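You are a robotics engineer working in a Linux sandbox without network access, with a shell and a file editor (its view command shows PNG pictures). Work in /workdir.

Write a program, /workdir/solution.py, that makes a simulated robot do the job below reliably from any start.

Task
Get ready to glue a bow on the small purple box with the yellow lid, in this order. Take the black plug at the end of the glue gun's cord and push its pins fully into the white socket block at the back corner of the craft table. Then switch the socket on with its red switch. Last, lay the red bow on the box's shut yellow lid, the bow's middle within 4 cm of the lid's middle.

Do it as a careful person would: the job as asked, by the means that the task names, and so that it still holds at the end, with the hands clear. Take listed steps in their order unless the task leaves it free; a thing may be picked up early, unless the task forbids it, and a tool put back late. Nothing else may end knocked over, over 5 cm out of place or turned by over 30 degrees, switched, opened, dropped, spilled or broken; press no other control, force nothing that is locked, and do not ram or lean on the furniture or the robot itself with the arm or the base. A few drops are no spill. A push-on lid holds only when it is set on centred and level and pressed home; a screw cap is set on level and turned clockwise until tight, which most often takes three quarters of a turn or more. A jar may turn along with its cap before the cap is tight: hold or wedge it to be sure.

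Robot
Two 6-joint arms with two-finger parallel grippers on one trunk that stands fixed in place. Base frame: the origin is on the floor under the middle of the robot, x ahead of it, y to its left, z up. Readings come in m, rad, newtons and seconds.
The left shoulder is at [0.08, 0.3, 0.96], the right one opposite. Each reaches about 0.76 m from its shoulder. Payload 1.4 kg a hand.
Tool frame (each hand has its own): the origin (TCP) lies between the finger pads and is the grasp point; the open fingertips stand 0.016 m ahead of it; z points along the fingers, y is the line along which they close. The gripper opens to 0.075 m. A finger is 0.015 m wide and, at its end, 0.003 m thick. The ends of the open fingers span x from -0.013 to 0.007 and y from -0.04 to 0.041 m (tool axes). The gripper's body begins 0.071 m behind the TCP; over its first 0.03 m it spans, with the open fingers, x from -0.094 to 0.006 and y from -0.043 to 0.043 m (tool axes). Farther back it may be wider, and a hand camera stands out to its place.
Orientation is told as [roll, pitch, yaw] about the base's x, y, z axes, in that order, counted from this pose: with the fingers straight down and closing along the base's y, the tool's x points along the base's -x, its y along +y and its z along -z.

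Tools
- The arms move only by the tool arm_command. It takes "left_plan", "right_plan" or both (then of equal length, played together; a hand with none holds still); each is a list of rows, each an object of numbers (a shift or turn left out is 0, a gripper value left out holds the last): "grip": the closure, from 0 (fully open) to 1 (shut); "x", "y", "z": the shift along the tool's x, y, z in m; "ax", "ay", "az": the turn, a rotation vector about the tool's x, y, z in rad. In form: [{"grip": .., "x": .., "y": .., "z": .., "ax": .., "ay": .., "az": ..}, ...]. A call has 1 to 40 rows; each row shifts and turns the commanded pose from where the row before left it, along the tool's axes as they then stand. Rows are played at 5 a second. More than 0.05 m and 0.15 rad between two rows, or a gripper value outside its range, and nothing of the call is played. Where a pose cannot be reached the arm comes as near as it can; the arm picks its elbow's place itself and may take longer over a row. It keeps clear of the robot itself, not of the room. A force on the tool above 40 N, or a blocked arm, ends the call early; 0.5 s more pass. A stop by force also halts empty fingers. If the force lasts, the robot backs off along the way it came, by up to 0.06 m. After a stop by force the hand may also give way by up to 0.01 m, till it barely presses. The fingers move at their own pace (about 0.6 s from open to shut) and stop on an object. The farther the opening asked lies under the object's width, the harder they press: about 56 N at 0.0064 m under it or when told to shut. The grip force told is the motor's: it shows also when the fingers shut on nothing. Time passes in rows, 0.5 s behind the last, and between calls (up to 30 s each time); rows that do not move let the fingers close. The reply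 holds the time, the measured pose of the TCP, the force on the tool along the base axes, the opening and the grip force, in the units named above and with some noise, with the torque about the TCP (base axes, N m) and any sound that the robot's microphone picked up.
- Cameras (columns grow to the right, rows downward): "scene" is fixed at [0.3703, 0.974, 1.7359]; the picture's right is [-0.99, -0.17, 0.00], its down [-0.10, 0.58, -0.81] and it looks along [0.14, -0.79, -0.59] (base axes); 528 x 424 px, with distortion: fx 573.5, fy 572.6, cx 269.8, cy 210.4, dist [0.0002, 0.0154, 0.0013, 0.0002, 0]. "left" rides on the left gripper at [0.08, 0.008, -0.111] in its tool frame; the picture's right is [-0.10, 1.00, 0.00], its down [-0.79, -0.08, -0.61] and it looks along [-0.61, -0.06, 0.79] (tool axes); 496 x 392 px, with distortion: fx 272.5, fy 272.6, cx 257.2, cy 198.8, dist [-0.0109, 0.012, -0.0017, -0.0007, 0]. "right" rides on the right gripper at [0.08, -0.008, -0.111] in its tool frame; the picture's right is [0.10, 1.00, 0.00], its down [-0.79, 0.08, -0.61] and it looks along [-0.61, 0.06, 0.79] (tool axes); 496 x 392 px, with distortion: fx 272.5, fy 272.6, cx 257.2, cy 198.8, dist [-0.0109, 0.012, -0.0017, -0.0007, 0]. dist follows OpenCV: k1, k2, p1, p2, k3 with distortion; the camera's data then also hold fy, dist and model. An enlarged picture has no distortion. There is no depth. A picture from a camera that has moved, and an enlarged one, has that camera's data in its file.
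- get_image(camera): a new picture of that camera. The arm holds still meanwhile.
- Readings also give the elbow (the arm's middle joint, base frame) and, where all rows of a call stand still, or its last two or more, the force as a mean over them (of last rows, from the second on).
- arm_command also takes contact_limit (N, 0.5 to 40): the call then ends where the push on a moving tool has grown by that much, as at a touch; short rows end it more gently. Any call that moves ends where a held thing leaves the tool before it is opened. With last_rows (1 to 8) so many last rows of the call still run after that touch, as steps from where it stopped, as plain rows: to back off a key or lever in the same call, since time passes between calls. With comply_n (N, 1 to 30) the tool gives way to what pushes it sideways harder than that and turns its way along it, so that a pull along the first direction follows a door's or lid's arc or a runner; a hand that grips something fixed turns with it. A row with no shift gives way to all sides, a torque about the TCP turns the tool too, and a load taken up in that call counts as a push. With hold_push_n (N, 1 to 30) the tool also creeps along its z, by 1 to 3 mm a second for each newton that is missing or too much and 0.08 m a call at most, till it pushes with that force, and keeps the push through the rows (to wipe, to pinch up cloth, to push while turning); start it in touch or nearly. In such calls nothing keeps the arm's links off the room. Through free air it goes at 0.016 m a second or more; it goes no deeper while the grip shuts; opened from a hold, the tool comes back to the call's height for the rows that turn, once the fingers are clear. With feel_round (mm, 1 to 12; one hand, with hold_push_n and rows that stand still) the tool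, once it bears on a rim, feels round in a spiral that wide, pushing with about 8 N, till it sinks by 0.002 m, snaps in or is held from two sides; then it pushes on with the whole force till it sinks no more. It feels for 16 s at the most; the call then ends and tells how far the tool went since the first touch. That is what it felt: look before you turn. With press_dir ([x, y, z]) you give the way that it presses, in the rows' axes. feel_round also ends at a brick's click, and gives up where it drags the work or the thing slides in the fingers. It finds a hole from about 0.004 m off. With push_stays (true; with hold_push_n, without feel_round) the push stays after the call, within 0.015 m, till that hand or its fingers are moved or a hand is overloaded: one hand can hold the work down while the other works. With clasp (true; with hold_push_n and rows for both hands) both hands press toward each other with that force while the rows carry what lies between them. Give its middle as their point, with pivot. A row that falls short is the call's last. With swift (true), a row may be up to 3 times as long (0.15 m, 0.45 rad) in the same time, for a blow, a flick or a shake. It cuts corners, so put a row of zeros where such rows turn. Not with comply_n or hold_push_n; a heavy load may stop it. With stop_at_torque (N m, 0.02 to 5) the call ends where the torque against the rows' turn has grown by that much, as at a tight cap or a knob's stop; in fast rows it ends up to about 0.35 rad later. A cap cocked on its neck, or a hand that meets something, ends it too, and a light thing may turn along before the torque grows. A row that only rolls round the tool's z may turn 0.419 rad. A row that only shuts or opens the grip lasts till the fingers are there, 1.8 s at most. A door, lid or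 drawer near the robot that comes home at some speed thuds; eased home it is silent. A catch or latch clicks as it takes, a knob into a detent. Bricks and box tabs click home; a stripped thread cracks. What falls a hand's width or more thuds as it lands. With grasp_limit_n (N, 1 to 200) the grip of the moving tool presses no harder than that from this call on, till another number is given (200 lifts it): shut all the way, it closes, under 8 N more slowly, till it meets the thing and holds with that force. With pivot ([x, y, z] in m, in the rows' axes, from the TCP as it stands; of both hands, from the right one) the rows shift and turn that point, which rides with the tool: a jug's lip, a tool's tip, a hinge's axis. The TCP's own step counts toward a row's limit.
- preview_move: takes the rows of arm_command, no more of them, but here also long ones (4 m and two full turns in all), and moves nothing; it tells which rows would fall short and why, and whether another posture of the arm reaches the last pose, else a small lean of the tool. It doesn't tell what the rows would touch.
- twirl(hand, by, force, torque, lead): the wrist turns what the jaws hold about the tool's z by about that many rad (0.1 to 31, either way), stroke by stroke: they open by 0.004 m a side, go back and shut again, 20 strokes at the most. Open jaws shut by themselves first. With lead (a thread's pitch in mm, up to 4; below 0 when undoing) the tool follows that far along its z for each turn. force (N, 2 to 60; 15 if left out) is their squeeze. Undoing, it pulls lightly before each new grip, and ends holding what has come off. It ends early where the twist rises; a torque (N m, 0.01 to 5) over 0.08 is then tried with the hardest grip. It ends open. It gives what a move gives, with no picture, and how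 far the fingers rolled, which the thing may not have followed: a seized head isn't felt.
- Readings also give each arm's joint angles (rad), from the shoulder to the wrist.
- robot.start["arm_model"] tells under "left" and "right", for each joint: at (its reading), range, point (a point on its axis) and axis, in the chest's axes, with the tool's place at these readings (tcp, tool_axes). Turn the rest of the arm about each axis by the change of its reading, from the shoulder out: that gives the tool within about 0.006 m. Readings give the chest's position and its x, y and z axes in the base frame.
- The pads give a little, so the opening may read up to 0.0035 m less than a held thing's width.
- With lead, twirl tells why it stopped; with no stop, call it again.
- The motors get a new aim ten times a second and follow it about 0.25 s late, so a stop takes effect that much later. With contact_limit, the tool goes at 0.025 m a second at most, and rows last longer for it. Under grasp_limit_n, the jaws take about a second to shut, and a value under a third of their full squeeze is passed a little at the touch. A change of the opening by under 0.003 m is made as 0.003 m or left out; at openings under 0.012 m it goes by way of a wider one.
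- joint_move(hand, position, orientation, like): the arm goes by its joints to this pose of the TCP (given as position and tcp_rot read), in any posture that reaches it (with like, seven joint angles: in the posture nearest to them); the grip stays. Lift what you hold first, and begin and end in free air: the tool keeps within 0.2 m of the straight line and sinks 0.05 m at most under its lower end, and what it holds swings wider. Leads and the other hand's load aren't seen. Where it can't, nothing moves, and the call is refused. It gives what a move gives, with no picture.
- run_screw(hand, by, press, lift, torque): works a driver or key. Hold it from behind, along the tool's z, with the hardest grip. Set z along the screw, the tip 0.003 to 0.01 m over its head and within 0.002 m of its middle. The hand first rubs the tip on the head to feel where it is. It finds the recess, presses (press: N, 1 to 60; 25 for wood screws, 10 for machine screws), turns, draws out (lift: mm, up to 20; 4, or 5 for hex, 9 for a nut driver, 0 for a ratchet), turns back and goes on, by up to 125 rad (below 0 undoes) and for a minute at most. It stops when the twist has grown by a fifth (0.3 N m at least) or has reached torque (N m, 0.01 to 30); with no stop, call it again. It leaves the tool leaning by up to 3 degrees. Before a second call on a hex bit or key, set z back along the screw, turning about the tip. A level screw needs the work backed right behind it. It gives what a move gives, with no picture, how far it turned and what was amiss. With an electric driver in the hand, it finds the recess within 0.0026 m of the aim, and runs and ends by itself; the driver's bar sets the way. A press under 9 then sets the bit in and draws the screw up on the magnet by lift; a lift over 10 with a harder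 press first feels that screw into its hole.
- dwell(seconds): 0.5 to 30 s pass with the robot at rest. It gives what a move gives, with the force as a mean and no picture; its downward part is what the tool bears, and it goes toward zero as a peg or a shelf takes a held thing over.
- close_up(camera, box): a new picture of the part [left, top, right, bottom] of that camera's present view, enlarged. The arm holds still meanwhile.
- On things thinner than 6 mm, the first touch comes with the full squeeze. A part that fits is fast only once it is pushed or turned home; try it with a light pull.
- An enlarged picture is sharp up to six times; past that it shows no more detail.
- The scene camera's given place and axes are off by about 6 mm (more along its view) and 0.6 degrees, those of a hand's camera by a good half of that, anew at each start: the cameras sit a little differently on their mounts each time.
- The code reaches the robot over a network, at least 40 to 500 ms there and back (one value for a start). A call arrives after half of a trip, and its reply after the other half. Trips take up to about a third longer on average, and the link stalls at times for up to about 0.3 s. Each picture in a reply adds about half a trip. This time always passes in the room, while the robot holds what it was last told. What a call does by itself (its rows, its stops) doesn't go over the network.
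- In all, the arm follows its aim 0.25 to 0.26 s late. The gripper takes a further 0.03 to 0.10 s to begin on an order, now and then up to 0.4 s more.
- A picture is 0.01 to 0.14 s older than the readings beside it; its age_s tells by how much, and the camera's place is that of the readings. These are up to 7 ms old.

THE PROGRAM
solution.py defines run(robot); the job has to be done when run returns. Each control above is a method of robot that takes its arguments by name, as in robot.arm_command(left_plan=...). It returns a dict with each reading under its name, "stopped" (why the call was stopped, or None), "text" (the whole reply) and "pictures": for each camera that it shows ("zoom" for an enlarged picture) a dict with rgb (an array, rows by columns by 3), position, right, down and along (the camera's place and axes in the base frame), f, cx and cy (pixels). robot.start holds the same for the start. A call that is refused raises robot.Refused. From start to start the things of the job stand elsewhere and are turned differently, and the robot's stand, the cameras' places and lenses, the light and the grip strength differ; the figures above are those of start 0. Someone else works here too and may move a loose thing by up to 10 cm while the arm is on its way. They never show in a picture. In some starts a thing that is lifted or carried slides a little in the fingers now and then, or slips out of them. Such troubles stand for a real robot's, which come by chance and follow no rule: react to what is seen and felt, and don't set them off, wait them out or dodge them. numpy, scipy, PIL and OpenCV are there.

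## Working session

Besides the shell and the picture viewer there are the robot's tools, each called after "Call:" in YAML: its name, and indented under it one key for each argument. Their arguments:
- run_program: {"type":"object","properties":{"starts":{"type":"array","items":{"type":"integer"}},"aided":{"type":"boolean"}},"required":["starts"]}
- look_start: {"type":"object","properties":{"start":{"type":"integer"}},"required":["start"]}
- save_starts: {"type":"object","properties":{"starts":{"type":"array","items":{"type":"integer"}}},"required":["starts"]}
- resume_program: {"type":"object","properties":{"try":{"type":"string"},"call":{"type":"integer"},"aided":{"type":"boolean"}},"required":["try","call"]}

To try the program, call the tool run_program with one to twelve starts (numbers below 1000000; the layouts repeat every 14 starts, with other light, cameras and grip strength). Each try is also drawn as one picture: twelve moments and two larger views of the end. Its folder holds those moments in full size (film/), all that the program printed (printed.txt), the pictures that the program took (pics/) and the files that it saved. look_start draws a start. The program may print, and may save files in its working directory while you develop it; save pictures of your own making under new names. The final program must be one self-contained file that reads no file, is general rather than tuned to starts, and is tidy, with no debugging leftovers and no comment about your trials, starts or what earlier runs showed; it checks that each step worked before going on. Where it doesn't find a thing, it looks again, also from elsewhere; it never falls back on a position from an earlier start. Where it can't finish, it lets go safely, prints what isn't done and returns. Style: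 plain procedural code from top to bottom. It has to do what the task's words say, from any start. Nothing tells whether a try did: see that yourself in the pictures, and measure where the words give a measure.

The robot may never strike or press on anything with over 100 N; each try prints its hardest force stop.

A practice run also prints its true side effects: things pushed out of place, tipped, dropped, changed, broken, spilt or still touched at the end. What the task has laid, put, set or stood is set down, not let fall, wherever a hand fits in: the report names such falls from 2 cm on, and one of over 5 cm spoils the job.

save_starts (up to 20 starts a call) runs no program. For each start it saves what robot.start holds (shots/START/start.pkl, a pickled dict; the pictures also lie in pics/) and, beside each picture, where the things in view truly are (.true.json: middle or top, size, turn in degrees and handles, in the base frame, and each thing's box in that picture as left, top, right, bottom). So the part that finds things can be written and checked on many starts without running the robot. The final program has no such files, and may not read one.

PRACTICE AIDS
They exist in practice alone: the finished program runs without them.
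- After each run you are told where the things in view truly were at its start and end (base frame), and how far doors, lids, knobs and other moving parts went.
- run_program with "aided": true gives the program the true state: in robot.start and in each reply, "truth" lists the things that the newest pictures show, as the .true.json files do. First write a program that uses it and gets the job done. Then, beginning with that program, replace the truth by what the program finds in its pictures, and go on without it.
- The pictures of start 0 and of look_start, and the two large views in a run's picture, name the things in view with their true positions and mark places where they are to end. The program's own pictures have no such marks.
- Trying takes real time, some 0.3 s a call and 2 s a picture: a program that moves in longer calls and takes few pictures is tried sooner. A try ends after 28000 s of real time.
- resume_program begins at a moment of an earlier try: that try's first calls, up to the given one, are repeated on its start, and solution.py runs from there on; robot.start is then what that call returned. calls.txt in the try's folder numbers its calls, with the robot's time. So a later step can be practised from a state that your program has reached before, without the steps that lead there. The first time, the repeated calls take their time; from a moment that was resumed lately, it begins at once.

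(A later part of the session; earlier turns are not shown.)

```bash
cd /workdir && cat src/00_head.py src/10_arms.py src/20_pics.py
```

```text
"""Plug in the glue gun, switch the socket on, and lay the red bow on the yellow lid.

The left hand does the plug and the switch, the right hand the bow. The readings
of a hand are some degrees and millimetres off, so every fine step is steered by
the hand's own camera, against things of known shape.
"""
import cv2
import numpy as np
from scipy.ndimage import map_coordinates
from scipy.optimize import least_squares
from scipy.spatial.transform import Rotation

# Furniture and things (m).
CHEST_Z, TABLE_Z, FACE_Z, LID_Z = 0.82, 0.76, 0.802, 0.951
RING_RADIUS, HOLE_RADIUS, PIN_OFFSET = 0.02475, 0.003, 0.0095
ROCKER_AT = np.array([0, -0.068, 0])            # from the socket's middle; +x is its ON end
ROCKER_LENGTH = 0.036
PLUG_HALF, PLUG_ROUND = np.array([0.01965, 0.01765, 0.01165]), 0.006
PIN_TIPS = np.array([0, 0, -0.031])             # plug axes: the cord leaves along -x, the pins point along -z
PIN_RADIUS = 0.0024
LID_HALF, LID_THICKNESS = np.array([0.1, 0.07]), 0.006
BOW_HEIGHT = 0.007                              # of the middle of its loops
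BOW_Z = CHEST_Z + BOW_HEIGHT

# The arms.
JOINTS = [0, 1, 3, 4, 5, 6]
STIFFNESS = np.array([80.0, 80, 80, 10, 10, 10])            # N m per rad that a joint lags its aim
FRICTION = np.array([3.0, 17, 11, 9, 5, 5]) / 1000          # lag at which a joint begins to move (rad)
FINGERS_DOWN = np.diag([-1.0, 1, -1])
FULL_OPENING = 0.075
FINGERTIP = np.array([0.002, 0, 0.016])                     # tool axes
UP = np.array([0.0, 0, 1])

state = {}      # the robot, its latest readings and the cameras' data
arms = {}       # for each hand: its model, its aim, and the correction of its readings
heard = []      # what the microphone has picked up


class GiveUp(Exception):
    """A step could not be done."""


def unit(v):
    return v / np.linalg.norm(v, axis=-1, keepdims=True)


def turn(vector):
    return Rotation.from_rotvec(vector).as_matrix()


def turn_vector(matrix):
    return Rotation.from_matrix(matrix).as_rotvec()


def about_z(degrees):
    return turn([0, 0, np.radians(degrees)])


def about_y(degrees):
    return turn([0, np.radians(degrees), 0])


def heading(v):
    return np.degrees(np.arctan2(v[1], v[0]))


def leaning(azimuth, lean):
    """Tool axes with the fingers leaning from straight down toward an azimuth (degrees)."""
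    return about_z(azimuth) @ about_y(-lean) @ FINGERS_DOWN


# ---------------------------------------------------------------- arms

def call(name, **arguments):
    reply = getattr(state['robot'], name)(**arguments)
    state.update(reply)
    heard.extend(line for line in reply['text'].splitlines() if line.startswith('heard'))
    return reply


def set_up(robot):
    state.update(robot.start, robot=robot, cameras=robot.start['pictures'])
    chest = np.array(robot.start['chest position'])
    for hand in ('left', 'right'):
        model = robot.start['arm_model'][hand]
        limits = np.array(model['range'])[JOINTS] + [0.04, -0.04]
        limits[2, 0] = 0.45                     # the elbow stays bent
        p, R = read_pose(hand)
        t, axes = camera_pose(robot.start['pictures'][hand])
        arms[hand] = dict(at=np.array(model['at'])[JOINTS], limits=limits,
                          points=np.array(model['point'])[JOINTS] + chest,
                          axes=unit(np.array(model['axis'])[JOINTS]),
                          tcp=np.array(model['tcp']) + chest,
                          tool=Rotation.from_matrix(np.array(model['tool_axes']).T).as_matrix(),
                          lens=R.T @ (t - p), lens_axes=axes @ R,
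                          turn=np.eye(3), shift=np.zeros(3), aim_known=False)
        arms[hand]['aim'] = joints(hand)


def read_pose(hand):
    R = Rotation.from_euler('xyz', state[hand + '_tcp_rot']).as_matrix() @ FINGERS_DOWN
    return np.array(state[hand + '_position']), R


def pose(hand):
    """The tool's pose, with what the camera has shown of the readings' error put right."""
    p, R = read_pose(hand)
    return p + arms[hand]['shift'], arms[hand]['turn'] @ R


def forward(hand, q):
    """The pose read at these joint angles, and its Jacobian."""
    arm = arms[hand]
    R, t, points, axes = np.eye(3), np.zeros(3), [], []
    for point, axis, step in zip(arm['points'], arm['axes'], turn(arm['axes'] * (q - arm['at'])[:, None])):
        points.append(R @ point + t)
        axes.append(R @ axis)
        t, R = R @ (point - step @ point) + t, R @ step
    p = R @ arm['tcp'] + t
    return p, R @ arm['tool'], np.vstack([np.cross(axes, p - np.array(points)).T, np.transpose(axes)])


def inverse(hand, p, R, q):
    """Joint angles, from q on, that come nearest to reading this pose, and whether they get there."""
    low, high = arms[hand]['limits'].T
    for _ in range(40):
        here, axes, J = forward(hand, q)
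        error = np.r_[p - here, turn_vector(R @ axes.T)]
        if np.linalg.norm(error) < 1e-5:
            return q, True
        J[3:], error[3:] = 0.2 * J[3:], 0.2 * error[3:]
        step = np.linalg.solve(J.T @ J + 1e-5 * np.eye(6), J.T @ error)
        J[:, ((q <= low) & (step < 0)) | ((q >= high) & (step > 0))] = 0
        step = np.linalg.solve(J.T @ J + 1e-5 * np.eye(6), J.T @ error)
        q = np.clip(q + step / max(1, np.abs(step).max() / 0.3), low, high)
        if np.abs(step).max() < 1e-5:
            break
    return q, False


def joints(hand):
    """The joint angles now, finer than their own readings."""
    q = np.array(state[hand + '_joint angles'])[JOINTS]
    p, R = read_pose(hand)
    here, axes, J = forward(hand, q)
    return q + np.linalg.solve(J.T @ J + 1e-5 * np.eye(6), J.T @ np.r_[p - here, turn_vector(R @ axes.T)])


def solve(hand, p, R, q):
    return inverse(hand, p - arms[hand]['shift'], arms[hand]['turn'].T @ R, q)


def room(hand, p, R):
    """How far the joints are from their limits at this pose (rad); negative out of reach."""
    q, reached = solve(hand, p, R, np.array([0, 0.7, 1.4, 0.6, 1.57, 0]))
    low, high = arms[hand]['limits'].T
    return np.minimum(q - low, high - q).min() if reached else -1.0


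def send(hand, aims, **options):
    """Play a list of joint aims, a row each or more. Returns why it stopped, or None."""
    arm, rows = arms[hand], []
    p, R, _ = forward(hand, arm['aim'])
    for start, end in zip([arm['aim']] + aims, aims):
        there, axes, _ = forward(hand, end)
        count = int(max(np.linalg.norm(there - p) / 0.044, np.linalg.norm(turn_vector(R.T @ axes)) / 0.13)) + 1
        for i in range(1, count + 1):
            there, axes, _ = forward(hand, start + (end - start) * i / count)
            values = np.r_[R.T @ (there - p), turn_vector(R.T @ axes)]
            rows.append(dict(zip(('x', 'y', 'z', 'ax', 'ay', 'az'), values.tolist())))
            p, R = there, axes
    for first in range(0, len(rows), 40):
        stopped = call('arm_command', **{hand + '_plan': rows[first:first + 40]}, **options)['stopped']
        if stopped:
            trace('stop', hand, stopped)  #D
            arm.update(aim=joints(hand), aim_known=False)
            return stopped
    arm['aim'] = aims[-1]
    return None


def renew_aim(hand):
    """Rows are relative, so after a stop the aim is set anew by one absolute move (in free air)."""
    arm = arms[hand]
    if not arm['aim_known']:
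        p, R, _ = forward(hand, arm['aim'])
        try:
            call('joint_move', hand=hand, position=p.tolist(),
                 orientation=Rotation.from_matrix(R @ FINGERS_DOWN).as_euler('xyz').tolist())
            arm['aim_known'] = not state['stopped']
        except state['robot'].Refused as refusal:
            print('the aim was not renewed:', refusal)


def travel(hand, p, R, pace=0.03, **options):
    """Go straight to a pose, leading each joint by its friction. Returns why it stopped, or None."""
    here, axes = pose(hand)
    swing = turn_vector(R @ axes.T)
    count = int(max(np.linalg.norm(p - here), 0.3 * np.linalg.norm(swing)) / pace) + 1
    q = joints(hand)
    lead, aims = np.clip(arms[hand]['aim'] - q, -FRICTION, FRICTION), []
    for s in np.arange(1, count + 1) / count:
        last, q = q, solve(hand, here + s * (p - here), turn(s * swing) @ axes, q)[0]
        lead = np.clip(lead + q - last, -FRICTION, FRICTION)
        aims.append(q + lead)
    return send(hand, aims + aims[-1:], **options)


def nudge(hand, shift, swing=(0, 0, 0)):
    """Move the aim a little, with no more joint travel than is needed."""
    arm = arms[hand]
    weights = 1 / np.array([0.001] * 3 + [0.008] * 3)
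    J = forward(hand, joints(hand))[2] * weights[:, None]
    step = np.linalg.solve(J.T @ J + np.eye(6) / 0.03 ** 2, J.T @ (np.r_[shift, swing] * weights))
    return send(hand, [arm['aim'] + step] * 2)


def settle(hand, p, R, within=0.003):
    """Work the tool up to a pose near by."""
    for _ in range(4):
        here, axes = pose(hand)
        if np.linalg.norm(p - here) < within:
            break
        nudge(hand, 0.8 * (p - here), 0.8 * turn_vector(R @ axes.T))


def press(hand, newtons):
    """Press straight down for a moment and let up again.

    The joints are soft, the wrist most of all, so each is aimed past its place
    by just the torque that it has to bear; else the tool would skate forward.
    """
    q = joints(hand)
    load = -forward(hand, q)[2][2] * newtons / STIFFNESS
    ramp = np.linspace(0, 1, 4 + newtons // 10)
    return send(hand, [q + s * load for s in np.r_[ramp[1:], 1, 1, ramp[-2::-1], 0]])


def touch_down(hand, p, lowest):
    """Lower the tool toward p in small steps till it no longer follows. False if it sinks to lowest under p."""
    heights = [pose(hand)[0][2]]
    while heights[-1] > p[2] - lowest and len(heights) < 30:
        stopped = nudge(hand, np.r_[0.4 * (p - pose(hand)[0])[:2], -0.003])
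        heights.append(pose(hand)[0][2])
        if stopped or len(heights) > 4 and heights[-4] - heights[-1] < 0.002:
            nudge(hand, 0.007 * UP)
            return True
    return False


def back_off(hand, distance):
    """Draw the fingers up and back from what they stand round."""
    p, R = pose(hand)
    travel(hand, p + distance * unit(UP - R[:, 2]), R, pace=0.015)
    renew_aim(hand)


def grip(hand, opening, **options):
    call('arm_command', **{hand + '_plan': [{'grip': 1 - opening / FULL_OPENING}]}, **options)
    if state['stopped']:
        arms[hand].update(aim=joints(hand), aim_known=False)
    return state[hand + '_finger_gap']


def rise(hand, z):
    p, R = pose(hand)
    return travel(hand, np.r_[p[:2], z], R) if p[2] < z - 0.01 else None


def cross_over(hand, p, R, z):
    """Go to a pose by way of a height that is clear of the things between."""
    stopped = rise(hand, z) or travel(hand, np.r_[p[:2], max(z, p[2])], R)
    if not stopped:
        renew_aim(hand)
    return stopped or (travel(hand, p, R) if p[2] < z - 0.002 else None)


def take_hold(hand, **options):
    """Shut the fingers on a thing, and note where it came from."""
    arms[hand]['origin'] = read_pose(hand)
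    grip(hand, 0, **options)


def holds(hand):
    return state[hand + '_finger_force'] > 5 and state[hand + '_finger_gap'] > 0.004


def let_go(hand):
    """Open the fingers and draw them clear."""
    grip(hand, min(state[hand + '_finger_gap'] + 0.025, FULL_OPENING))
    back_off(hand, 0.06)


def put_back(hand):
    """Set what the hand holds down where it came from."""
    if holds(hand):
        p, R = arms[hand]['origin']
        p, R = p + arms[hand]['shift'], arms[hand]['turn'] @ R
        cross_over(hand, p + 0.015 * UP, R, 1.02 if hand == 'right' else 0.93)
        touch_down(hand, p, 0.02)
        let_go(hand)


def park(hand):
    side = 1 if hand == 'left' else -1
    p, R = pose(hand)
    travel(hand, np.r_[p[:2], max(p[2], min(p[2] + 0.06, 1.0))], R)
    cross_over(hand, np.array([0.33, 0.36 * side, 1.07]), leaning(0, 25), 1.0)


# ---------------------------------------------------------------- pictures

def camera_pose(picture):
    """A camera's place, and its right, down and along axes as rows."""
    axes = np.array([picture['right'], picture['down'], picture['along']], float)
    return np.array(picture['position'], float), Rotation.from_matrix(axes).as_matrix()


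def make_view(picture, camera):
    """A picture without distortion, with its camera's corrected pose (and the tool's, for a hand)."""
    rgb, f, c = picture['rgb'], picture['f'], np.array([picture['cx'], picture['cy']])
    if picture.get('dist') is not None:
        given = np.array([[f, 0, c[0]], [0, picture['fy'], c[1]], [0, 0, 1]])
        plain = np.array([[f, 0, c[0]], [0, f, c[1]], [0, 0, 1]])
        maps = cv2.initUndistortRectifyMap(given, np.array(picture['dist'], float), None, plain,
                                           rgb.shape[1::-1], cv2.CV_32FC1)
        rgb = cv2.remap(rgb, *maps, cv2.INTER_LINEAR, borderMode=cv2.BORDER_REPLICATE)
    t, R = camera_pose(picture)
    if camera in arms:
        arm = arms[camera]
        lens = R.T @ arm['lens_axes'] @ arm['lens']
        t, R = t - lens + arm['shift'] + arm['turn'] @ lens, R @ arm['turn'].T
    return dict(rgb=cv2.GaussianBlur(rgb.astype(np.float32), (0, 0), 0.7), R=R, t=t, f=f, c=c, camera=camera)


def tool_of(view):
    arm = arms[view['camera']]
    R = view['R'].T @ arm['lens_axes']
    return view['t'] - R @ arm['lens'], R


def moved(view, x):
    """The view with its camera turned by x[:3] and shifted by x[3:6]."""
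    return dict(view, R=view['R'] @ turn(x[:3]).T, t=view['t'] + x[3:6])


def correct_readings(view, better):
    """Take over a better pose of a hand's camera as the correction of that hand's readings."""
    arm = arms[view['camera']]
    arm['turn'] = better['R'].T @ view['R'] @ arm['turn']
    arm['shift'] = arm['shift'] + tool_of(better)[0] - tool_of(view)[0]


def project(view, points):
    d = (points - view['t']) @ view['R'].T
    return view['c'] + view['f'] * d[..., :2] / np.maximum(d[..., 2:], 1e-3)


def on_level(view, pixels, z):
    """Where the rays through these pixels meet a level plane."""
    rays = np.concatenate([(pixels - view['c']) / view['f'], np.ones(pixels.shape[:-1] + (1,))], -1) @ view['R']
    return view['t'] + rays * (z - view['t'][2]) / np.minimum(rays[..., 2:], -1e-3)


def sample(image, pixels):
    if image.ndim == 3:
        return np.stack([sample(image[..., k], pixels) for k in range(3)], -1)
    return map_coordinates(image, [pixels[..., 1], pixels[..., 0]], order=1, mode='nearest')


def in_picture(view, pixels):
    return np.all((pixels > 2) & (pixels < np.array(view['rgb'].shape[1::-1]) - 3), axis=-1)


def whole_view(camera):
    return make_view(call('get_image', camera=camera)['pictures'][camera], camera)


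def close_view(camera, point, radius):
    """An enlarged picture of what lies within a radius of a point."""
    lens = make_view(dict(state['cameras'][camera], dist=None), camera)
    if camera in arms:
        p, R = pose(camera)
        lens.update(t=p + R @ arms[camera]['lens'], R=arms[camera]['lens_axes'] @ R.T)
    size = np.array(lens['rgb'].shape[1::-1])
    depth = max((point - lens['t']) @ lens['R'][2], 0.01)
    half = size * np.clip(radius * lens['f'] / depth / size[1], 1 / 12, 0.49)
    middle = np.clip(project(lens, point), half, size - half)
    box = [int(v) for v in np.r_[middle - half, middle + half]]
    return make_view(call('close_up', camera=camera, box=box)['pictures']['zoom'], camera)


def look_pose(hand, point, distance, swing=0):
    """A tool pose from which the hand's camera sees a point clear of the fingers, as steeply as can be reached."""
    arm = arms[hand]
    azimuth = heading(point - arm['points'][0]) + swing
    sight = arm['lens'] + distance * unit(np.array([0, -0.33, 1])) @ arm['lens_axes']
    for lean in range(27, 60, 4):
        R = leaning(azimuth, lean)
        if room(hand, point - R @ sight, R) > 0.05:
            break
    return point - R @ sight, R


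def colour_mask(view, name):
    r, g, b = np.moveaxis(view['rgb'] / white_of(view), -1, 0)
    if name == 'red':
        return (r > 1.9 * g) & (r > 1.7 * b) & (g < 1.45 * b) & (r > 0.22)
    if name == 'yellow':
        return (g > 2 * b) & (g > 0.68 * r) & (r > 0.95 * g) & (r > 0.22)
    return np.maximum(np.maximum(r, g), b) < 0.42


def white_of(view):
    """The colour of the room's white surfaces in this picture."""
    pixels = view['rgb'][::4, ::4].reshape(-1, 3)
    pale = pixels[(pixels.min(1) > 0.65 * pixels.max(1)) & (pixels.min(1) > 70)]
    return np.median(pale, 0) if len(pale) > 100 else np.full(3, 140.0)


def blobs(view, mask, z, area, cell=0.002, join=0.0, thin=0.0):
    """The patches of a mask as they lie on a level plane, within area = (x0, x1, y0, y1).

    Gaps narrower than join are closed, and parts narrower than thin are left out.
    """
    x, y = np.meshgrid(np.arange(*area[:2], cell), np.arange(*area[2:], cell), indexing='ij')
    grid = np.stack([x, y, np.full_like(x, z)], -1)
    pixels = project(view, grid)
    plan = ((sample(mask.astype(np.float32), pixels) > 0.5) & in_picture(view, pixels)).astype(np.uint8)
    for operation, width in ((cv2.MORPH_CLOSE, join), (cv2.MORPH_OPEN, thin)):
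        if width:
            disc = cv2.getStructuringElement(cv2.MORPH_ELLIPSE, (int(width / cell) | 1,) * 2)
            plan = cv2.morphologyEx(plan, operation, disc)
    count, labels, stats, _ = cv2.connectedComponentsWithStats(plan)
    found = []
    for i in range(1, count):
        if stats[i, cv2.CC_STAT_AREA] >= 8:
            points = grid[labels == i]
            spread, directions = np.linalg.eigh(np.cov(points[:, :2].T))
            width, length = np.sqrt(12 * np.maximum(spread, 0))
            found.append(dict(at=points.mean(0), area=len(points) * cell ** 2, length=length, width=width,
                              heading=heading(directions[:, 1]), points=points))
    return found


def around(point, radius):
    return point[0] - radius, point[0] + radius, point[1] - radius, point[1] + radius


def search(hand, spots, recognise, what):
    """Look with the scene camera, then with the hand's from several places, till a thing is recognised."""
    for spot in [None] + spots + [None]:
        if spot is not None:
            cross_over(hand, *look_pose(hand, np.array(spot), 0.36), 1.0)
        found = recognise(whole_view('scene' if spot is None else hand))
        if found is not None:
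            return found
    raise GiveUp(what + ' was not found')
```

```bash
cd /workdir && cat src/30_socket.py src/40_plug.py
```

```text
# ---------------------------------------------------------------- the socket
# A socket is a dict: 'at' is the middle of its face, 'axes' has x toward ON and y along the holes.

def see_holes(view, near, radius):
    """The socket, known by two dark holes in line with the red rocker; None if they don't show."""
    grey = view['rgb'].mean(2)
    ground = cv2.medianBlur(grey.astype(np.uint8), 31)
    area = around(near, radius)
    holes = [b['at'] for b in blobs(view, grey < 0.65 * ground, FACE_Z, area, 0.0005)
             if b['width'] > 0.003 and b['length'] < 0.011]
    rockers = [b['at'] for b in blobs(view, colour_mask(view, 'red'), FACE_Z + 0.007, area) if b['area'] > 2e-4]
    for one in holes:
        for other in holes:
            span, middle = one - other, (one + other) / 2
            rocker = middle + span * ROCKER_AT[1] / (2 * PIN_OFFSET)
            if 0.015 < np.linalg.norm(span) < 0.025 and any(np.linalg.norm(r - rocker) < 0.02 for r in rockers):
                return dict(at=middle, axes=about_z(heading(span) - 90), holes=np.array([one, other]))
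    return None


def recognise_socket(view):
    for blob in blobs(view, colour_mask(view, 'red'), FACE_Z + 0.007, (0.3, 0.85, 0.05, 0.7)):
        if 1.5e-4 < blob['area'] < 2.5e-3:
            socket = see_holes(close_view(view['camera'], blob['at'], 0.11), blob['at'], 0.13)
            if socket is not None:
                return socket
    return None


def fit_socket(view, socket, x, slack):
    """The view with its camera moved (from x on) so that the ring and the holes fall on their pictures.

    slack is how far the camera may be turned from its reading (rad). None if the ring doesn't show.
    """
    grey, white = view['rgb'].mean(2), white_of(view).mean()
    angles = np.radians(np.r_[np.arange(0, 360, 4), np.arange(0, 720, 24)])
    is_ring = np.arange(len(angles)) < 90
    outward = np.c_[np.cos(angles), np.sin(angles), 0 * angles]
    side = np.where(is_ring, 0, np.where(angles < 6.28, 1, -1))
    centres = socket['at'] + side[:, None] * PIN_OFFSET * socket['axes'][:, 1]
    radii = np.where(is_ring, RING_RADIUS, HOLE_RADIUS)
    index = np.arange(len(angles))

    for reach in (0.008, 0.003, 0.0012, 0.0007):
        steps = np.linspace(-1, 1, 81) * np.where(is_ring, reach, min(reach, 0.0015))[:, None]

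        def pixels_at(offset):
            return project(moved(view, x), centres[:, None] + outward[:, None] * (radii[:, None] + steps + offset)[..., None])

        pixels = pixels_at(0)
        inner, outer = sample(grey, pixels_at(-0.0012)), sample(grey, pixels_at(0.0012))
        line = np.minimum(inner, outer) - sample(grey, pixels) - np.abs(inner - outer) / 2
        rim = sample(grey, pixels_at(0.0003)) - sample(grey, pixels_at(-0.0003))
        strength = np.where(is_ring[:, None], line * (inner > 0.5 * white), rim * (inner < 0.6 * outer) * (reach < 0.004))
        best = strength.argmax(1)
        seen = pixels[index, best]
        good = (strength[index, best] > 0.035 * white) & in_picture(view, seen)
        if (good & is_ring).sum() < 25:
            return None

        def misfit(x):
            trial = moved(view, x)
            edge = centres + unit(on_level(trial, seen, FACE_Z) - centres) * radii[:, None]
            along = unit(project(trial, edge + 0.01 * np.cross(UP, edge - centres)) - project(trial, edge))
            off = project(trial, edge) - seen
            return (off[:, 0] * along[:, 1] - off[:, 1] * along[:, 0])[good]

        x = robust_fit(misfit, x, [slack] * 3 + [0.02] * 3, max(0.4, 400 * reach))
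    error = np.abs(misfit(x))[is_ring[good]]
    trace('ring', (error < 0.7).sum(), good[90:].sum(), np.degrees(x[:3]), x[3:] * 1000)  #D
    return moved(view, x) if (error < 0.7).sum() >= 28 else None


def robust_fit(misfit, x, slack, scale):
    """Least squares that makes light of misfits over scale (px); x is held near zero within slack."""
    def residuals(step):
        error = misfit(x + step) / scale
        return np.r_[np.sign(error) * np.sqrt(np.log1p(error ** 2)) * 0.6, (x + step) / slack]
    return x + least_squares(residuals, 0 * x, x_scale=slack, max_nfev=25).x


def sight_socket(socket, fresh=False):
    """Look at the socket with the left hand and correct its readings by it. Returns the view, or None.

    With fresh, the socket's place is taken anew from the picture too.
    """
    view = close_view('left', socket['at'] + socket['axes'] @ ROCKER_AT / 3, 0.09)
    seen = see_holes(view, socket['at'], 0.14)
    if seen is None:
        return None
    if fresh:
        socket.update(at=seen['at'], axes=seen['axes'])
    holes = socket['at'] + np.outer([PIN_OFFSET, -PIN_OFFSET], socket['axes'][:, 1])
    pixels = project(view, seen['holes'])
    x = least_squares(lambda x: np.r_[(project(moved(view, x), holes) - pixels).ravel(), x[:3] / 0.05, x[3:] / 0.02],
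                      np.zeros(6)).x
    better = fit_socket(view, socket, x, 0.08)
    if better is None:
        return None
    correct_readings(view, better)
    if fresh:
        drift = arms['left']['shift'] * [1, 1, 0]
        socket['at'], better['t'] = socket['at'] - drift, better['t'] - drift
        arms['left']['shift'] -= drift
    socket['correction'] = {key: arms['left'][key].copy() for key in ('turn', 'shift')}
    return better


def find_socket():
    socket = search('left', [(0.62, 0.35, FACE_Z), (0.55, 0.25, FACE_Z), (0.6, 0.48, FACE_Z)],
                    recognise_socket, 'the socket')
    for distance, swing in ((0.22, 0), (0.26, 15), (0.2, -15), (0.3, 0)):
        cross_over('left', *look_pose('left', socket['at'], distance, swing), 0.97)
        if sight_socket(socket, fresh=True) is not None:
            trace('socket', socket['at'], heading(socket['axes'][:, 0]), np.degrees(turn_vector(arms['left']['turn'])), arms['left']['shift'], truth('table socket'))  #D
            return socket
    raise GiveUp('the socket could not be measured')


# ---------------------------------------------------------------- seeing the plug
# A plug is a pair: the middle of its body, and its axes.

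def outline(view, plug, at, half, radius, count):
    """Points on the silhouette of a rounded box of the plug (plug axes), with their normals in the picture."""
    centre, axes = plug
    eye = axes.T @ (view['t'] - centre) - at
    sight = -unit(eye)
    across = unit(np.cross(sight, [0.3, 0.5, 0.81]))
    angles = np.linspace(0, 2 * np.pi, 241)[:, None]
    normals = ring = np.cos(angles) * across + np.sin(angles) * np.cross(sight, across)
    for _ in range(5):
        sine = np.minimum((np.abs(normals) @ (half - radius) + radius) / np.linalg.norm(eye), 0.9)[:, None]
        normals = ring * np.sqrt(1 - sine ** 2) - sight * sine
    points = at + np.sign(normals) * (half - radius) + radius * normals
    way = np.r_[0, np.cumsum(np.linalg.norm(np.diff(project(view, centre + points @ axes.T), axis=0), axis=1))]
    stops = (np.arange(count) + 0.5) * way[-1] / count
    points, normals = (np.stack([np.interp(stops, way, v[:, k]) for k in range(3)], 1) for v in (points, normals))
    return points, unit((normals @ axes.T @ view['R'].T)[:, :2])


def plug_edges(view, plug, reach):
    """The outlines of the body and the pins, and how strong an edge the picture has along their normals."""
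    centre, axes = plug
    points, normals = outline(view, plug, np.zeros(3), PLUG_HALF, PLUG_ROUND, 100)
    body = project(view, centre + points @ axes.T).astype(np.float32)
    for side in (1, -1):
        pin, facing = outline(view, plug, np.array([0, side * PIN_OFFSET, -0.0205]),
                              np.array([PIN_RADIUS, PIN_RADIUS, 0.0105]), PIN_RADIUS, 30)
        free = [cv2.pointPolygonTest(body, tuple(u), True) < -4 for u in project(view, centre + pin @ axes.T).tolist()]
        points, normals = np.vstack([points, pin[free]]), np.vstack([normals, facing[free]])
    pixels = project(view, centre + points @ axes.T)
    scale = view['f'] / ((centre - view['t']) @ view['R'][2])
    steps = np.arange(-int(2 * reach * scale) - 5, int(2 * reach * scale) + 6) / 2
    colours = sample(view['rgb'], pixels[:, None] + steps[:, None] * normals[:, None]) / white_of(view)
    inner, outer = colours[:, :-6], colours[:, 6:]
    strength = np.sqrt(((outer - inner) ** 2).mean(2)) * in_picture(view, pixels)[:, None]
    strength[:100] *= np.where(outer.mean(2) > inner.mean(2), 1, 0.4)[:100] * (inner.min(2) < 0.85)[:100]
    strength[100:] *= (np.minimum(inner, outer).mean(2) > 0.35)[100:]
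    return points, normals, pixels, steps[3:-3], strength


def fit_plug(view, plug, reach, slack, pitches=(0,)):
    """Fit the plug to a close view, from a guess up to reach off. Returns it and the share of its outline that fits.

    slack is how far it may be turned from the guess about its own axes (rad).
    """
    centre, axes = plug
    depth = (centre - view['t']) @ view['R'][2]
    grid = np.arange(-reach, reach + 1e-6, 0.0005) * view['f'] / depth
    shifts = np.stack(np.meshgrid(grid, grid), -1).reshape(-1, 2)
    best = (-1, plug)
    for pitch in pitches:
        for nearer in (0.92, 0.96, 1, 1.04, 1.08):
            trial = view['t'] + (centre - view['t']) * nearer, axes @ about_y(pitch)
            _, normals, _, steps, strength = plug_edges(view, trial, 1.6 * reach)
            votes = cv2.blur(np.minimum(strength[:100], 0.15), (7, 1))
            columns = np.clip(((shifts @ normals[:100].T - steps[0]) * 2 + 0.5).astype(int), 0, len(steps) - 1)
            score = votes[np.arange(100), columns].sum(1)
            if score.max() > best[0]:
                shift = shifts[score.argmax()] @ view['R'][:2] * depth * nearer / view['f']
                best = score.max(), (trial[0] + shift, trial[1])
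    start = best[1][0]
    x = np.r_[np.zeros(3), turn_vector(axes.T @ best[1][1])]
    for near in (0.0015, 0.001, 0.0005, 0.0004):
        points, normals, pixels, steps, strength = plug_edges(view, (start + x[:3], axes @ turn(x[3:])), near)
        peak = np.clip(strength.argmax(1), 1, len(steps) - 2)
        before, top, after = (strength[np.arange(len(peak)), peak + k] for k in (-1, 0, 1))
        good = (top > 0.035) & (top >= before) & (top >= after)
        offset = steps[peak] + (before - after) / np.minimum(4 * (before - 2 * top + after), -1e-9)
        seen = pixels + offset[:, None] * normals

        def misfit(x):
            return ((project(view, start + x[:3] + points @ (axes @ turn(x[3:])).T) - seen) * normals).sum(1)[good]

        x = robust_fit(misfit, x, np.r_[[0.01] * 3, slack], max(0.5, 0.4 * near * view['f'] / depth))
    share = (np.abs(misfit(x))[:good[:100].sum()] < 1).sum() / 100
    return (start + x[:3], axes @ turn(x[3:])), share


def silhouette(view, plug):
    """The body and the cord's sleeve as two polygons in the picture."""
    parts = ((np.zeros(3), PLUG_HALF, PLUG_ROUND), (np.array([-0.024, 0, 0]), np.array([0.01, 0.005, 0.005]), 0.004))
    return [project(view, plug[0] + outline(view, plug, *part, 24)[0] @ plug[1].T) for part in parts]


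def see_plug(view, near):
    """The plug's pose from a close view, found by its dark shape alone; None if it doesn't show."""
    scale = view['f'] / ((near - view['t']) @ view['R'][2])
    shrink = min(1, 1200 / scale)
    dark = cv2.resize(colour_mask(view, 'black').astype(np.float32), None, fx=shrink, fy=shrink,
                      interpolation=cv2.INTER_AREA)
    size = int(0.04 * scale * shrink)
    dark = np.pad(dark, size)
    guesses = []
    for yaw in range(0, 360, 10):
        shape = np.zeros((2 * size + 1,) * 2, np.uint8)
        for polygon in silhouette(view, (near, about_z(yaw))):
            cv2.fillPoly(shape, [np.int32(((polygon - project(view, near)) * shrink + size) * 16)], 1, shift=4)
        border = cv2.dilate(shape, np.ones((int(0.006 * scale * shrink) | 1,) * 2)) - shape
        score = cv2.matchTemplate(dark, (shape - 1.0 * border).astype(np.float32), cv2.TM_CCORR) / shape.sum()
        _, top, _, pixel = cv2.minMaxLoc(score)
        guesses.append((top, on_level(view, (np.array(pixel) + 0.5) / shrink - 0.5, near[2]), about_z(yaw)))
    top, centre, axes = max(guesses, key=lambda guess: guess[0])
    plug, share = fit_plug(view, (centre, axes), 0.004, [0.08, 0.08, 0.2])
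    trace('see_plug', top, share, plug[0], heading(plug[1][:, 0]), np.degrees(np.arccos(plug[1][2, 2])), truth('glue gun plug'))  #D
    return plug if top > 0.8 and share > 0.6 else None


def recognise_plug(view):
    z = CHEST_Z - PIN_TIPS[2]
    found = blobs(view, colour_mask(view, 'black'), z, (0.15, 0.8, -0.25, 0.6), thin=0.02)
    for blob in sorted(found, key=lambda b: abs(b['area'] - 1.9e-3))[:4]:
        if 7e-4 < blob['area'] < 4.5e-3:
            plug = see_plug(close_view(view['camera'], blob['at'], 0.055), blob['at'])
            if plug is not None:
                return plug
    return None
```

```bash
cd /workdir && cat src/50_plugin.py src/60_switch.py
```

```text
# ---------------------------------------------------------------- plugging in

GRASP_AT = np.array([-0.005, 0, 0.008])     # the TCP in the plug's axes: the fingertips stay above its underside


def find_plug():
    """Find the plug, and measure it from close above with the left hand."""
    spots = [(0.46, 0.08, CHEST_Z), (0.56, 0.05, CHEST_Z), (0.4, -0.02, CHEST_Z), (0.48, 0.3, CHEST_Z)]
    for swing in (0, 20, -20, 0):
        near = search('left', spots, recognise_plug, 'the plug')[0]
        cross_over('left', *look_pose('left', near, 0.21, swing=swing), 0.97)
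        plug = see_plug(close_view('left', near, 0.065), near) or recognise_plug(whole_view('left'))
        if plug is not None:
            return plug
    raise GiveUp('the plug could not be measured')


def over_socket(socket, lean, height):
    """The tool's pose with the plug, held at this lean, upright at a height over the holes."""
    return socket['at'] + height * UP - PIN_TIPS + socket['axes'] @ GRASP_AT, socket['axes'] @ leaning(0, lean)


def choose_grasp(plug, socket):
    """The plug's axes, turned so that x points away from the hand, and the lean of the fingers."""
    options = []
    for lean in range(36, 54, 3):
        if room('left', *over_socket(socket, lean, 0.03)) > 0.45:
            for axes, liking in ((plug[1], 0.15), (plug[1] @ about_z(180), 0)):
                margin = room('left', plug[0] + axes @ GRASP_AT, axes @ leaning(0, lean))
                if margin > 0.05:
                    options.append((min(margin, 0.4) + liking - 0.02 * lean, axes, lean))
    if not options:
        raise GiveUp('no grasp of the plug can be reached')
    return max(options, key=lambda option: option[0])[1:]


def grasp_plug(plug, lean):
    """Bring the open fingers round the plug under the camera's eye and shut them. Returns the plug in tool axes."""
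    def grasp_pose(back):
        R = plug[1] @ leaning(0, lean)
        return plug[0] + plug[1] @ GRASP_AT + back * unit(UP - R[:, 2]), R

    grip('left', FULL_OPENING)
    p, R = grasp_pose(0.07)
    cross_over('left', p, R, p[2] + 0.03)
    back, reach = 0.07, 0.02
    for _ in range(9):
        view = close_view('left', plug[0], 0.03 + reach)
        plug, share = fit_plug(view, plug, reach, [0.04, 0.04, 0.06])
        p, R = grasp_pose(0)
        error = plug[1].T @ (p - pose('left')[0])
        trace('grasp', back, share, error * 1000, np.degrees(turn_vector(R @ pose('left')[1].T)), plug[0], truth('glue gun plug'))  #D
        if share < 0.45:
            return None
        if np.all(np.abs(error) < [0.003, 0.002, 0.002]):
            break
        if back:
            back, reach = max(back - 0.035, 0), 0.01
            travel('left', *grasp_pose(back), pace=0.012)
        else:
            nudge('left', 0.8 * plug[1] @ error)
    p, R = tool_of(view)
    take_hold('left')
    trace('gap', state['left_finger_gap'], state['left_finger_force'])  #D
    return (R.T @ (plug[0] - p) * [1, 0, 1], leaning(0, lean).T) if holds_plug() else None


def holds_plug():
    return 0.031 < state['left_finger_gap'] < 0.039


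def held_plug(view, held, reach, pitches=(0,)):
    """Measure the plug between the fingers. Returns it in tool axes, or None."""
    p, R = tool_of(view)
    square = about_y(np.degrees(np.arctan2(held[1][0, 2], held[1][2, 2]))) @ np.diag([1.0, np.sign(held[1][1, 1]), 1])
    (centre, axes), share = fit_plug(view, (p + R @ held[0], R @ square), reach, [0.012, 0.08, 0.012], pitches)
    trace('held', share, R.T @ (centre - p) * 1000, np.degrees(turn_vector(square.T @ R.T @ axes)), np.degrees(np.arctan2(held[1][0, 2], held[1][2, 2])))  #D
    return (R.T @ (centre - p), R.T @ axes) if share > 0.4 else None


def plug_over_socket(socket, held, reach=0.003, pitches=(0,)):
    """One look at the held plug and the socket. Returns the plug in tool axes, and its pin tips from the holes."""
    p, R = pose('left')
    centre = p + R @ held[0]
    view = close_view('left', (centre + socket['at']) / 2, 0.028 + 0.4 * (centre[2] - FACE_Z))
    better = fit_socket(view, socket, np.zeros(6), 0.015)
    if better is not None:
        correct_readings(view, better)
        view = better
    held = held_plug(view, held, reach, pitches) or held
    p, R = tool_of(view)
    tips = socket['axes'].T @ (p + R @ (held[0] + held[1] @ PIN_TIPS) - socket['at'])
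    trace('tips', tips * 1000, np.degrees(turn_vector(R @ held[1] @ socket['axes'].T)), 'true', true_tips(), 'lag', (arms['left']['aim'] - joints('left')) * 1000)  #D
    return held, tips


def upright_pose(socket, held, tips):
    R = socket['axes'] @ held[1].T
    return socket['at'] + socket['axes'] @ tips - R @ (held[0] + held[1] @ PIN_TIPS), R


def carry_plug(socket, lean):
    """Bring the held plug over the socket, coming in from the front. Returns whether it got there."""
    p, R = over_socket(socket, lean, 0.06)
    stopped = rise('left', 0.92) or travel('left', p + socket['axes'] @ [-0.13, -0.05, 0.045], R)
    arms['left'].update({key: value.copy() for key, value in socket['correction'].items()})
    return not (stopped or travel('left', p, R)) and holds_plug()


def enter_holes(socket, held):
    """Bring the pins into the holes. Returns whether they went in.

    They are set down a little short of the holes, since the hand slides forward as it bears down.
    """
    held, _ = plug_over_socket(socket, held, 0.008, (-12, -6, 0, 6, 12))
    for start in ((-0.0015, 0), (-0.003, 0), (-0.002, 0.001), (-0.002, -0.001), (-0.005, 0), (0, 0)):
        if travel('left', *upright_pose(socket, held, np.r_[start, 0.022]), pace=0.01) or not holds_plug():
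            return False
        held, tips = plug_over_socket(socket, held, 0.008, (-12, -6, 0, 6, 12))
        for _ in range(22):
            error = np.r_[start, 0] - tips
            if tips[2] > 0.002:
                ready = abs(error[0]) < 0.002 and abs(error[1]) < 0.0008
                step = [0.6 * error[0], 0.8 * error[1], -0.005 if tips[2] > 0.011 else -0.003 * (ready or tips[2] > 0.007)]
            else:
                step = [0.3 * max(-tips[0], 0), 0.6 * error[1], -0.0025]
            swing = 0.5 * turn_vector(socket['axes'] @ (pose('left')[1] @ held[1]).T)
            if nudge('left', socket['axes'] @ step, swing * (tips[2] > 0.002)) or not holds_plug():
                return False
            held, tips = plug_over_socket(socket, held)
            if tips[2] < -0.003 and np.linalg.norm(tips[:2]) < 0.004:
                press('left', 16)
                held, tips = plug_over_socket(socket, held)
                if tips[2] < -0.006 or not holds_plug():
                    return True
            if tips[2] < 0.002 and (tips[0] > 0.0045 or np.linalg.norm(tips[:2]) > 0.009):
                break
        p, R = pose('left')
        travel('left', p + 0.015 * UP, R, pace=0.01)
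    return False


def snapped():
    return any('snap' in sound for sound in heard)


def pointing(socket):
    """Tool axes for work at the socket, with the fingers as steep as can be reached there."""
    leans = [lean for lean in range(33, 54, 3) if room('left', *over_socket(socket, lean, 0.03)) > 0.4]
    return socket['axes'] @ leaning(0, min(leans, default=54))


def poke(socket, point, newtons):
    """Press on a point with the shut fingertips."""
    R = pointing(socket)
    p = point - R @ FINGERTIP
    grip('left', 0)
    travel('left', p + 0.035 * UP, R, pace=0.015)
    travel('left', p + 0.014 * UP, R, pace=0.007)
    if touch_down('left', p, 0.018):
        trace('poke', (pose('left')[0] - p) * 1000)  #D
        press('left', newtons)
    travel('left', pose('left')[0] + 0.03 * UP, R, pace=0.015)
    renew_aim('left')


def plug_stands_out(socket):
    """How far the plug stands out of the socket, seen from close by; None if its pins are not in the holes."""
    travel('left', socket['at'] + 0.08 * UP - 0.005 * socket['axes'][:, 0], pointing(socket), pace=0.015)
    view = close_view('left', socket['at'] + 0.015 * UP, 0.05)
    better = fit_socket(view, socket, np.zeros(6), 0.015)
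    if better is not None:
        correct_readings(view, better)
        view = better
    (centre, axes), share = fit_plug(view, (socket['at'] + 0.018 * UP, socket['axes']), 0.012, [0.02, 0.05, 0.02])
    sight = centre - view['t']
    offset = view['t'] + sight * ((socket['at'] - view['t'])[:2] @ sight[:2]) / (sight[:2] @ sight[:2]) - socket['at']
    trace('in socket', share, offset * 1000, (centre - socket['at']) * 1000, truth('glue gun plug'))  #D
    if share < 0.5 or np.linalg.norm(offset[:2]) > 0.003 or np.linalg.norm((centre - socket['at'])[:2]) > 0.01:
        return None
    return offset[2] - PLUG_HALF[2] if offset[2] < 0.028 else None


def seat_plug(socket):
    """See that the plug is home, pressing on its top while it isn't. False if it doesn't stand in the holes."""
    for newtons in (36, 39, 42, 46, None):
        gap = plug_stands_out(socket)
        if gap is None:
            return False
        if gap < (0.003 if snapped() else 0.001):
            return True
        if newtons is not None:
            poke(socket, socket['at'] + (gap + 2 * PLUG_HALF[2]) * UP - 0.002 * socket['axes'][:, 0], newtons)
    raise GiveUp('the plug does not go home')


def plug_in(socket):
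    for _ in range(5):
        heard.clear()
        plug = find_plug()
        axes, lean = choose_grasp(plug, socket)
        trace('choice', heading(axes[:, 0]), lean)  #D
        held = grasp_plug((plug[0], axes), lean)
        if held is not None and carry_plug(socket, lean) and enter_holes(socket, held):
            for newtons in (35, 38):
                if holds_plug() and not snapped():
                    press('left', newtons)
                    trace('pressed', newtons, snapped())  #D
        elif held is not None:
            put_back('left')
        at_socket = np.linalg.norm(pose('left')[0] - socket['at']) < 0.07
        let_go('left')
        if at_socket and seat_plug(socket):
            return
    raise GiveUp('the plug got away too often')


# ---------------------------------------------------------------- the switch

def see_rocker(socket):
    """Look at the rocker. Returns how far aside it lies from where it is expected, and whether it is on.

    Its far end is raised when it is off, so its picture then reaches farther over the socket's face.
    """
    rocker, axes = socket['at'] + socket['axes'] @ ROCKER_AT, socket['axes']
    travel('left', rocker + 0.075 * UP, pointing(socket), pace=0.015)
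    view = close_view('left', rocker, 0.045)
    found = [b['points'] for b in blobs(view, colour_mask(view, 'red'), FACE_Z, around(rocker, 0.05), 0.0005)
             if b['area'] > 2e-5]
    if not found:
        return 0.0, False
    (near, right, _), (far, left, _) = np.percentile((np.vstack(found) - rocker) @ axes, [0.5, 99.5], axis=0)
    eye = (view['t'] - rocker) @ axes
    raised = eye[2] * (far - near - ROCKER_LENGTH) / (far - eye[0])
    trace('rocker', np.array([near, far, right, left]) * 1000, 'raised', raised * 1000, truth('socket switch'))  #D
    return (left + right) / 2, raised < 0.0025


def switch_on(socket):
    heard.clear()
    aside, _ = see_rocker(socket)
    for attempt, (ahead, newtons) in enumerate(((0.01, 8), (0.01, 14), (0.007, 14), (0.013, 14), (0.01, 20))):
        poke(socket, socket['at'] + socket['axes'] @ (ROCKER_AT + [ahead, aside, 0.006]), newtons)
        aside, on = see_rocker(socket)
        if on and (attempt > 1 or any('click' in sound for sound in heard)):
            return
    raise GiveUp('the switch does not go over')
```

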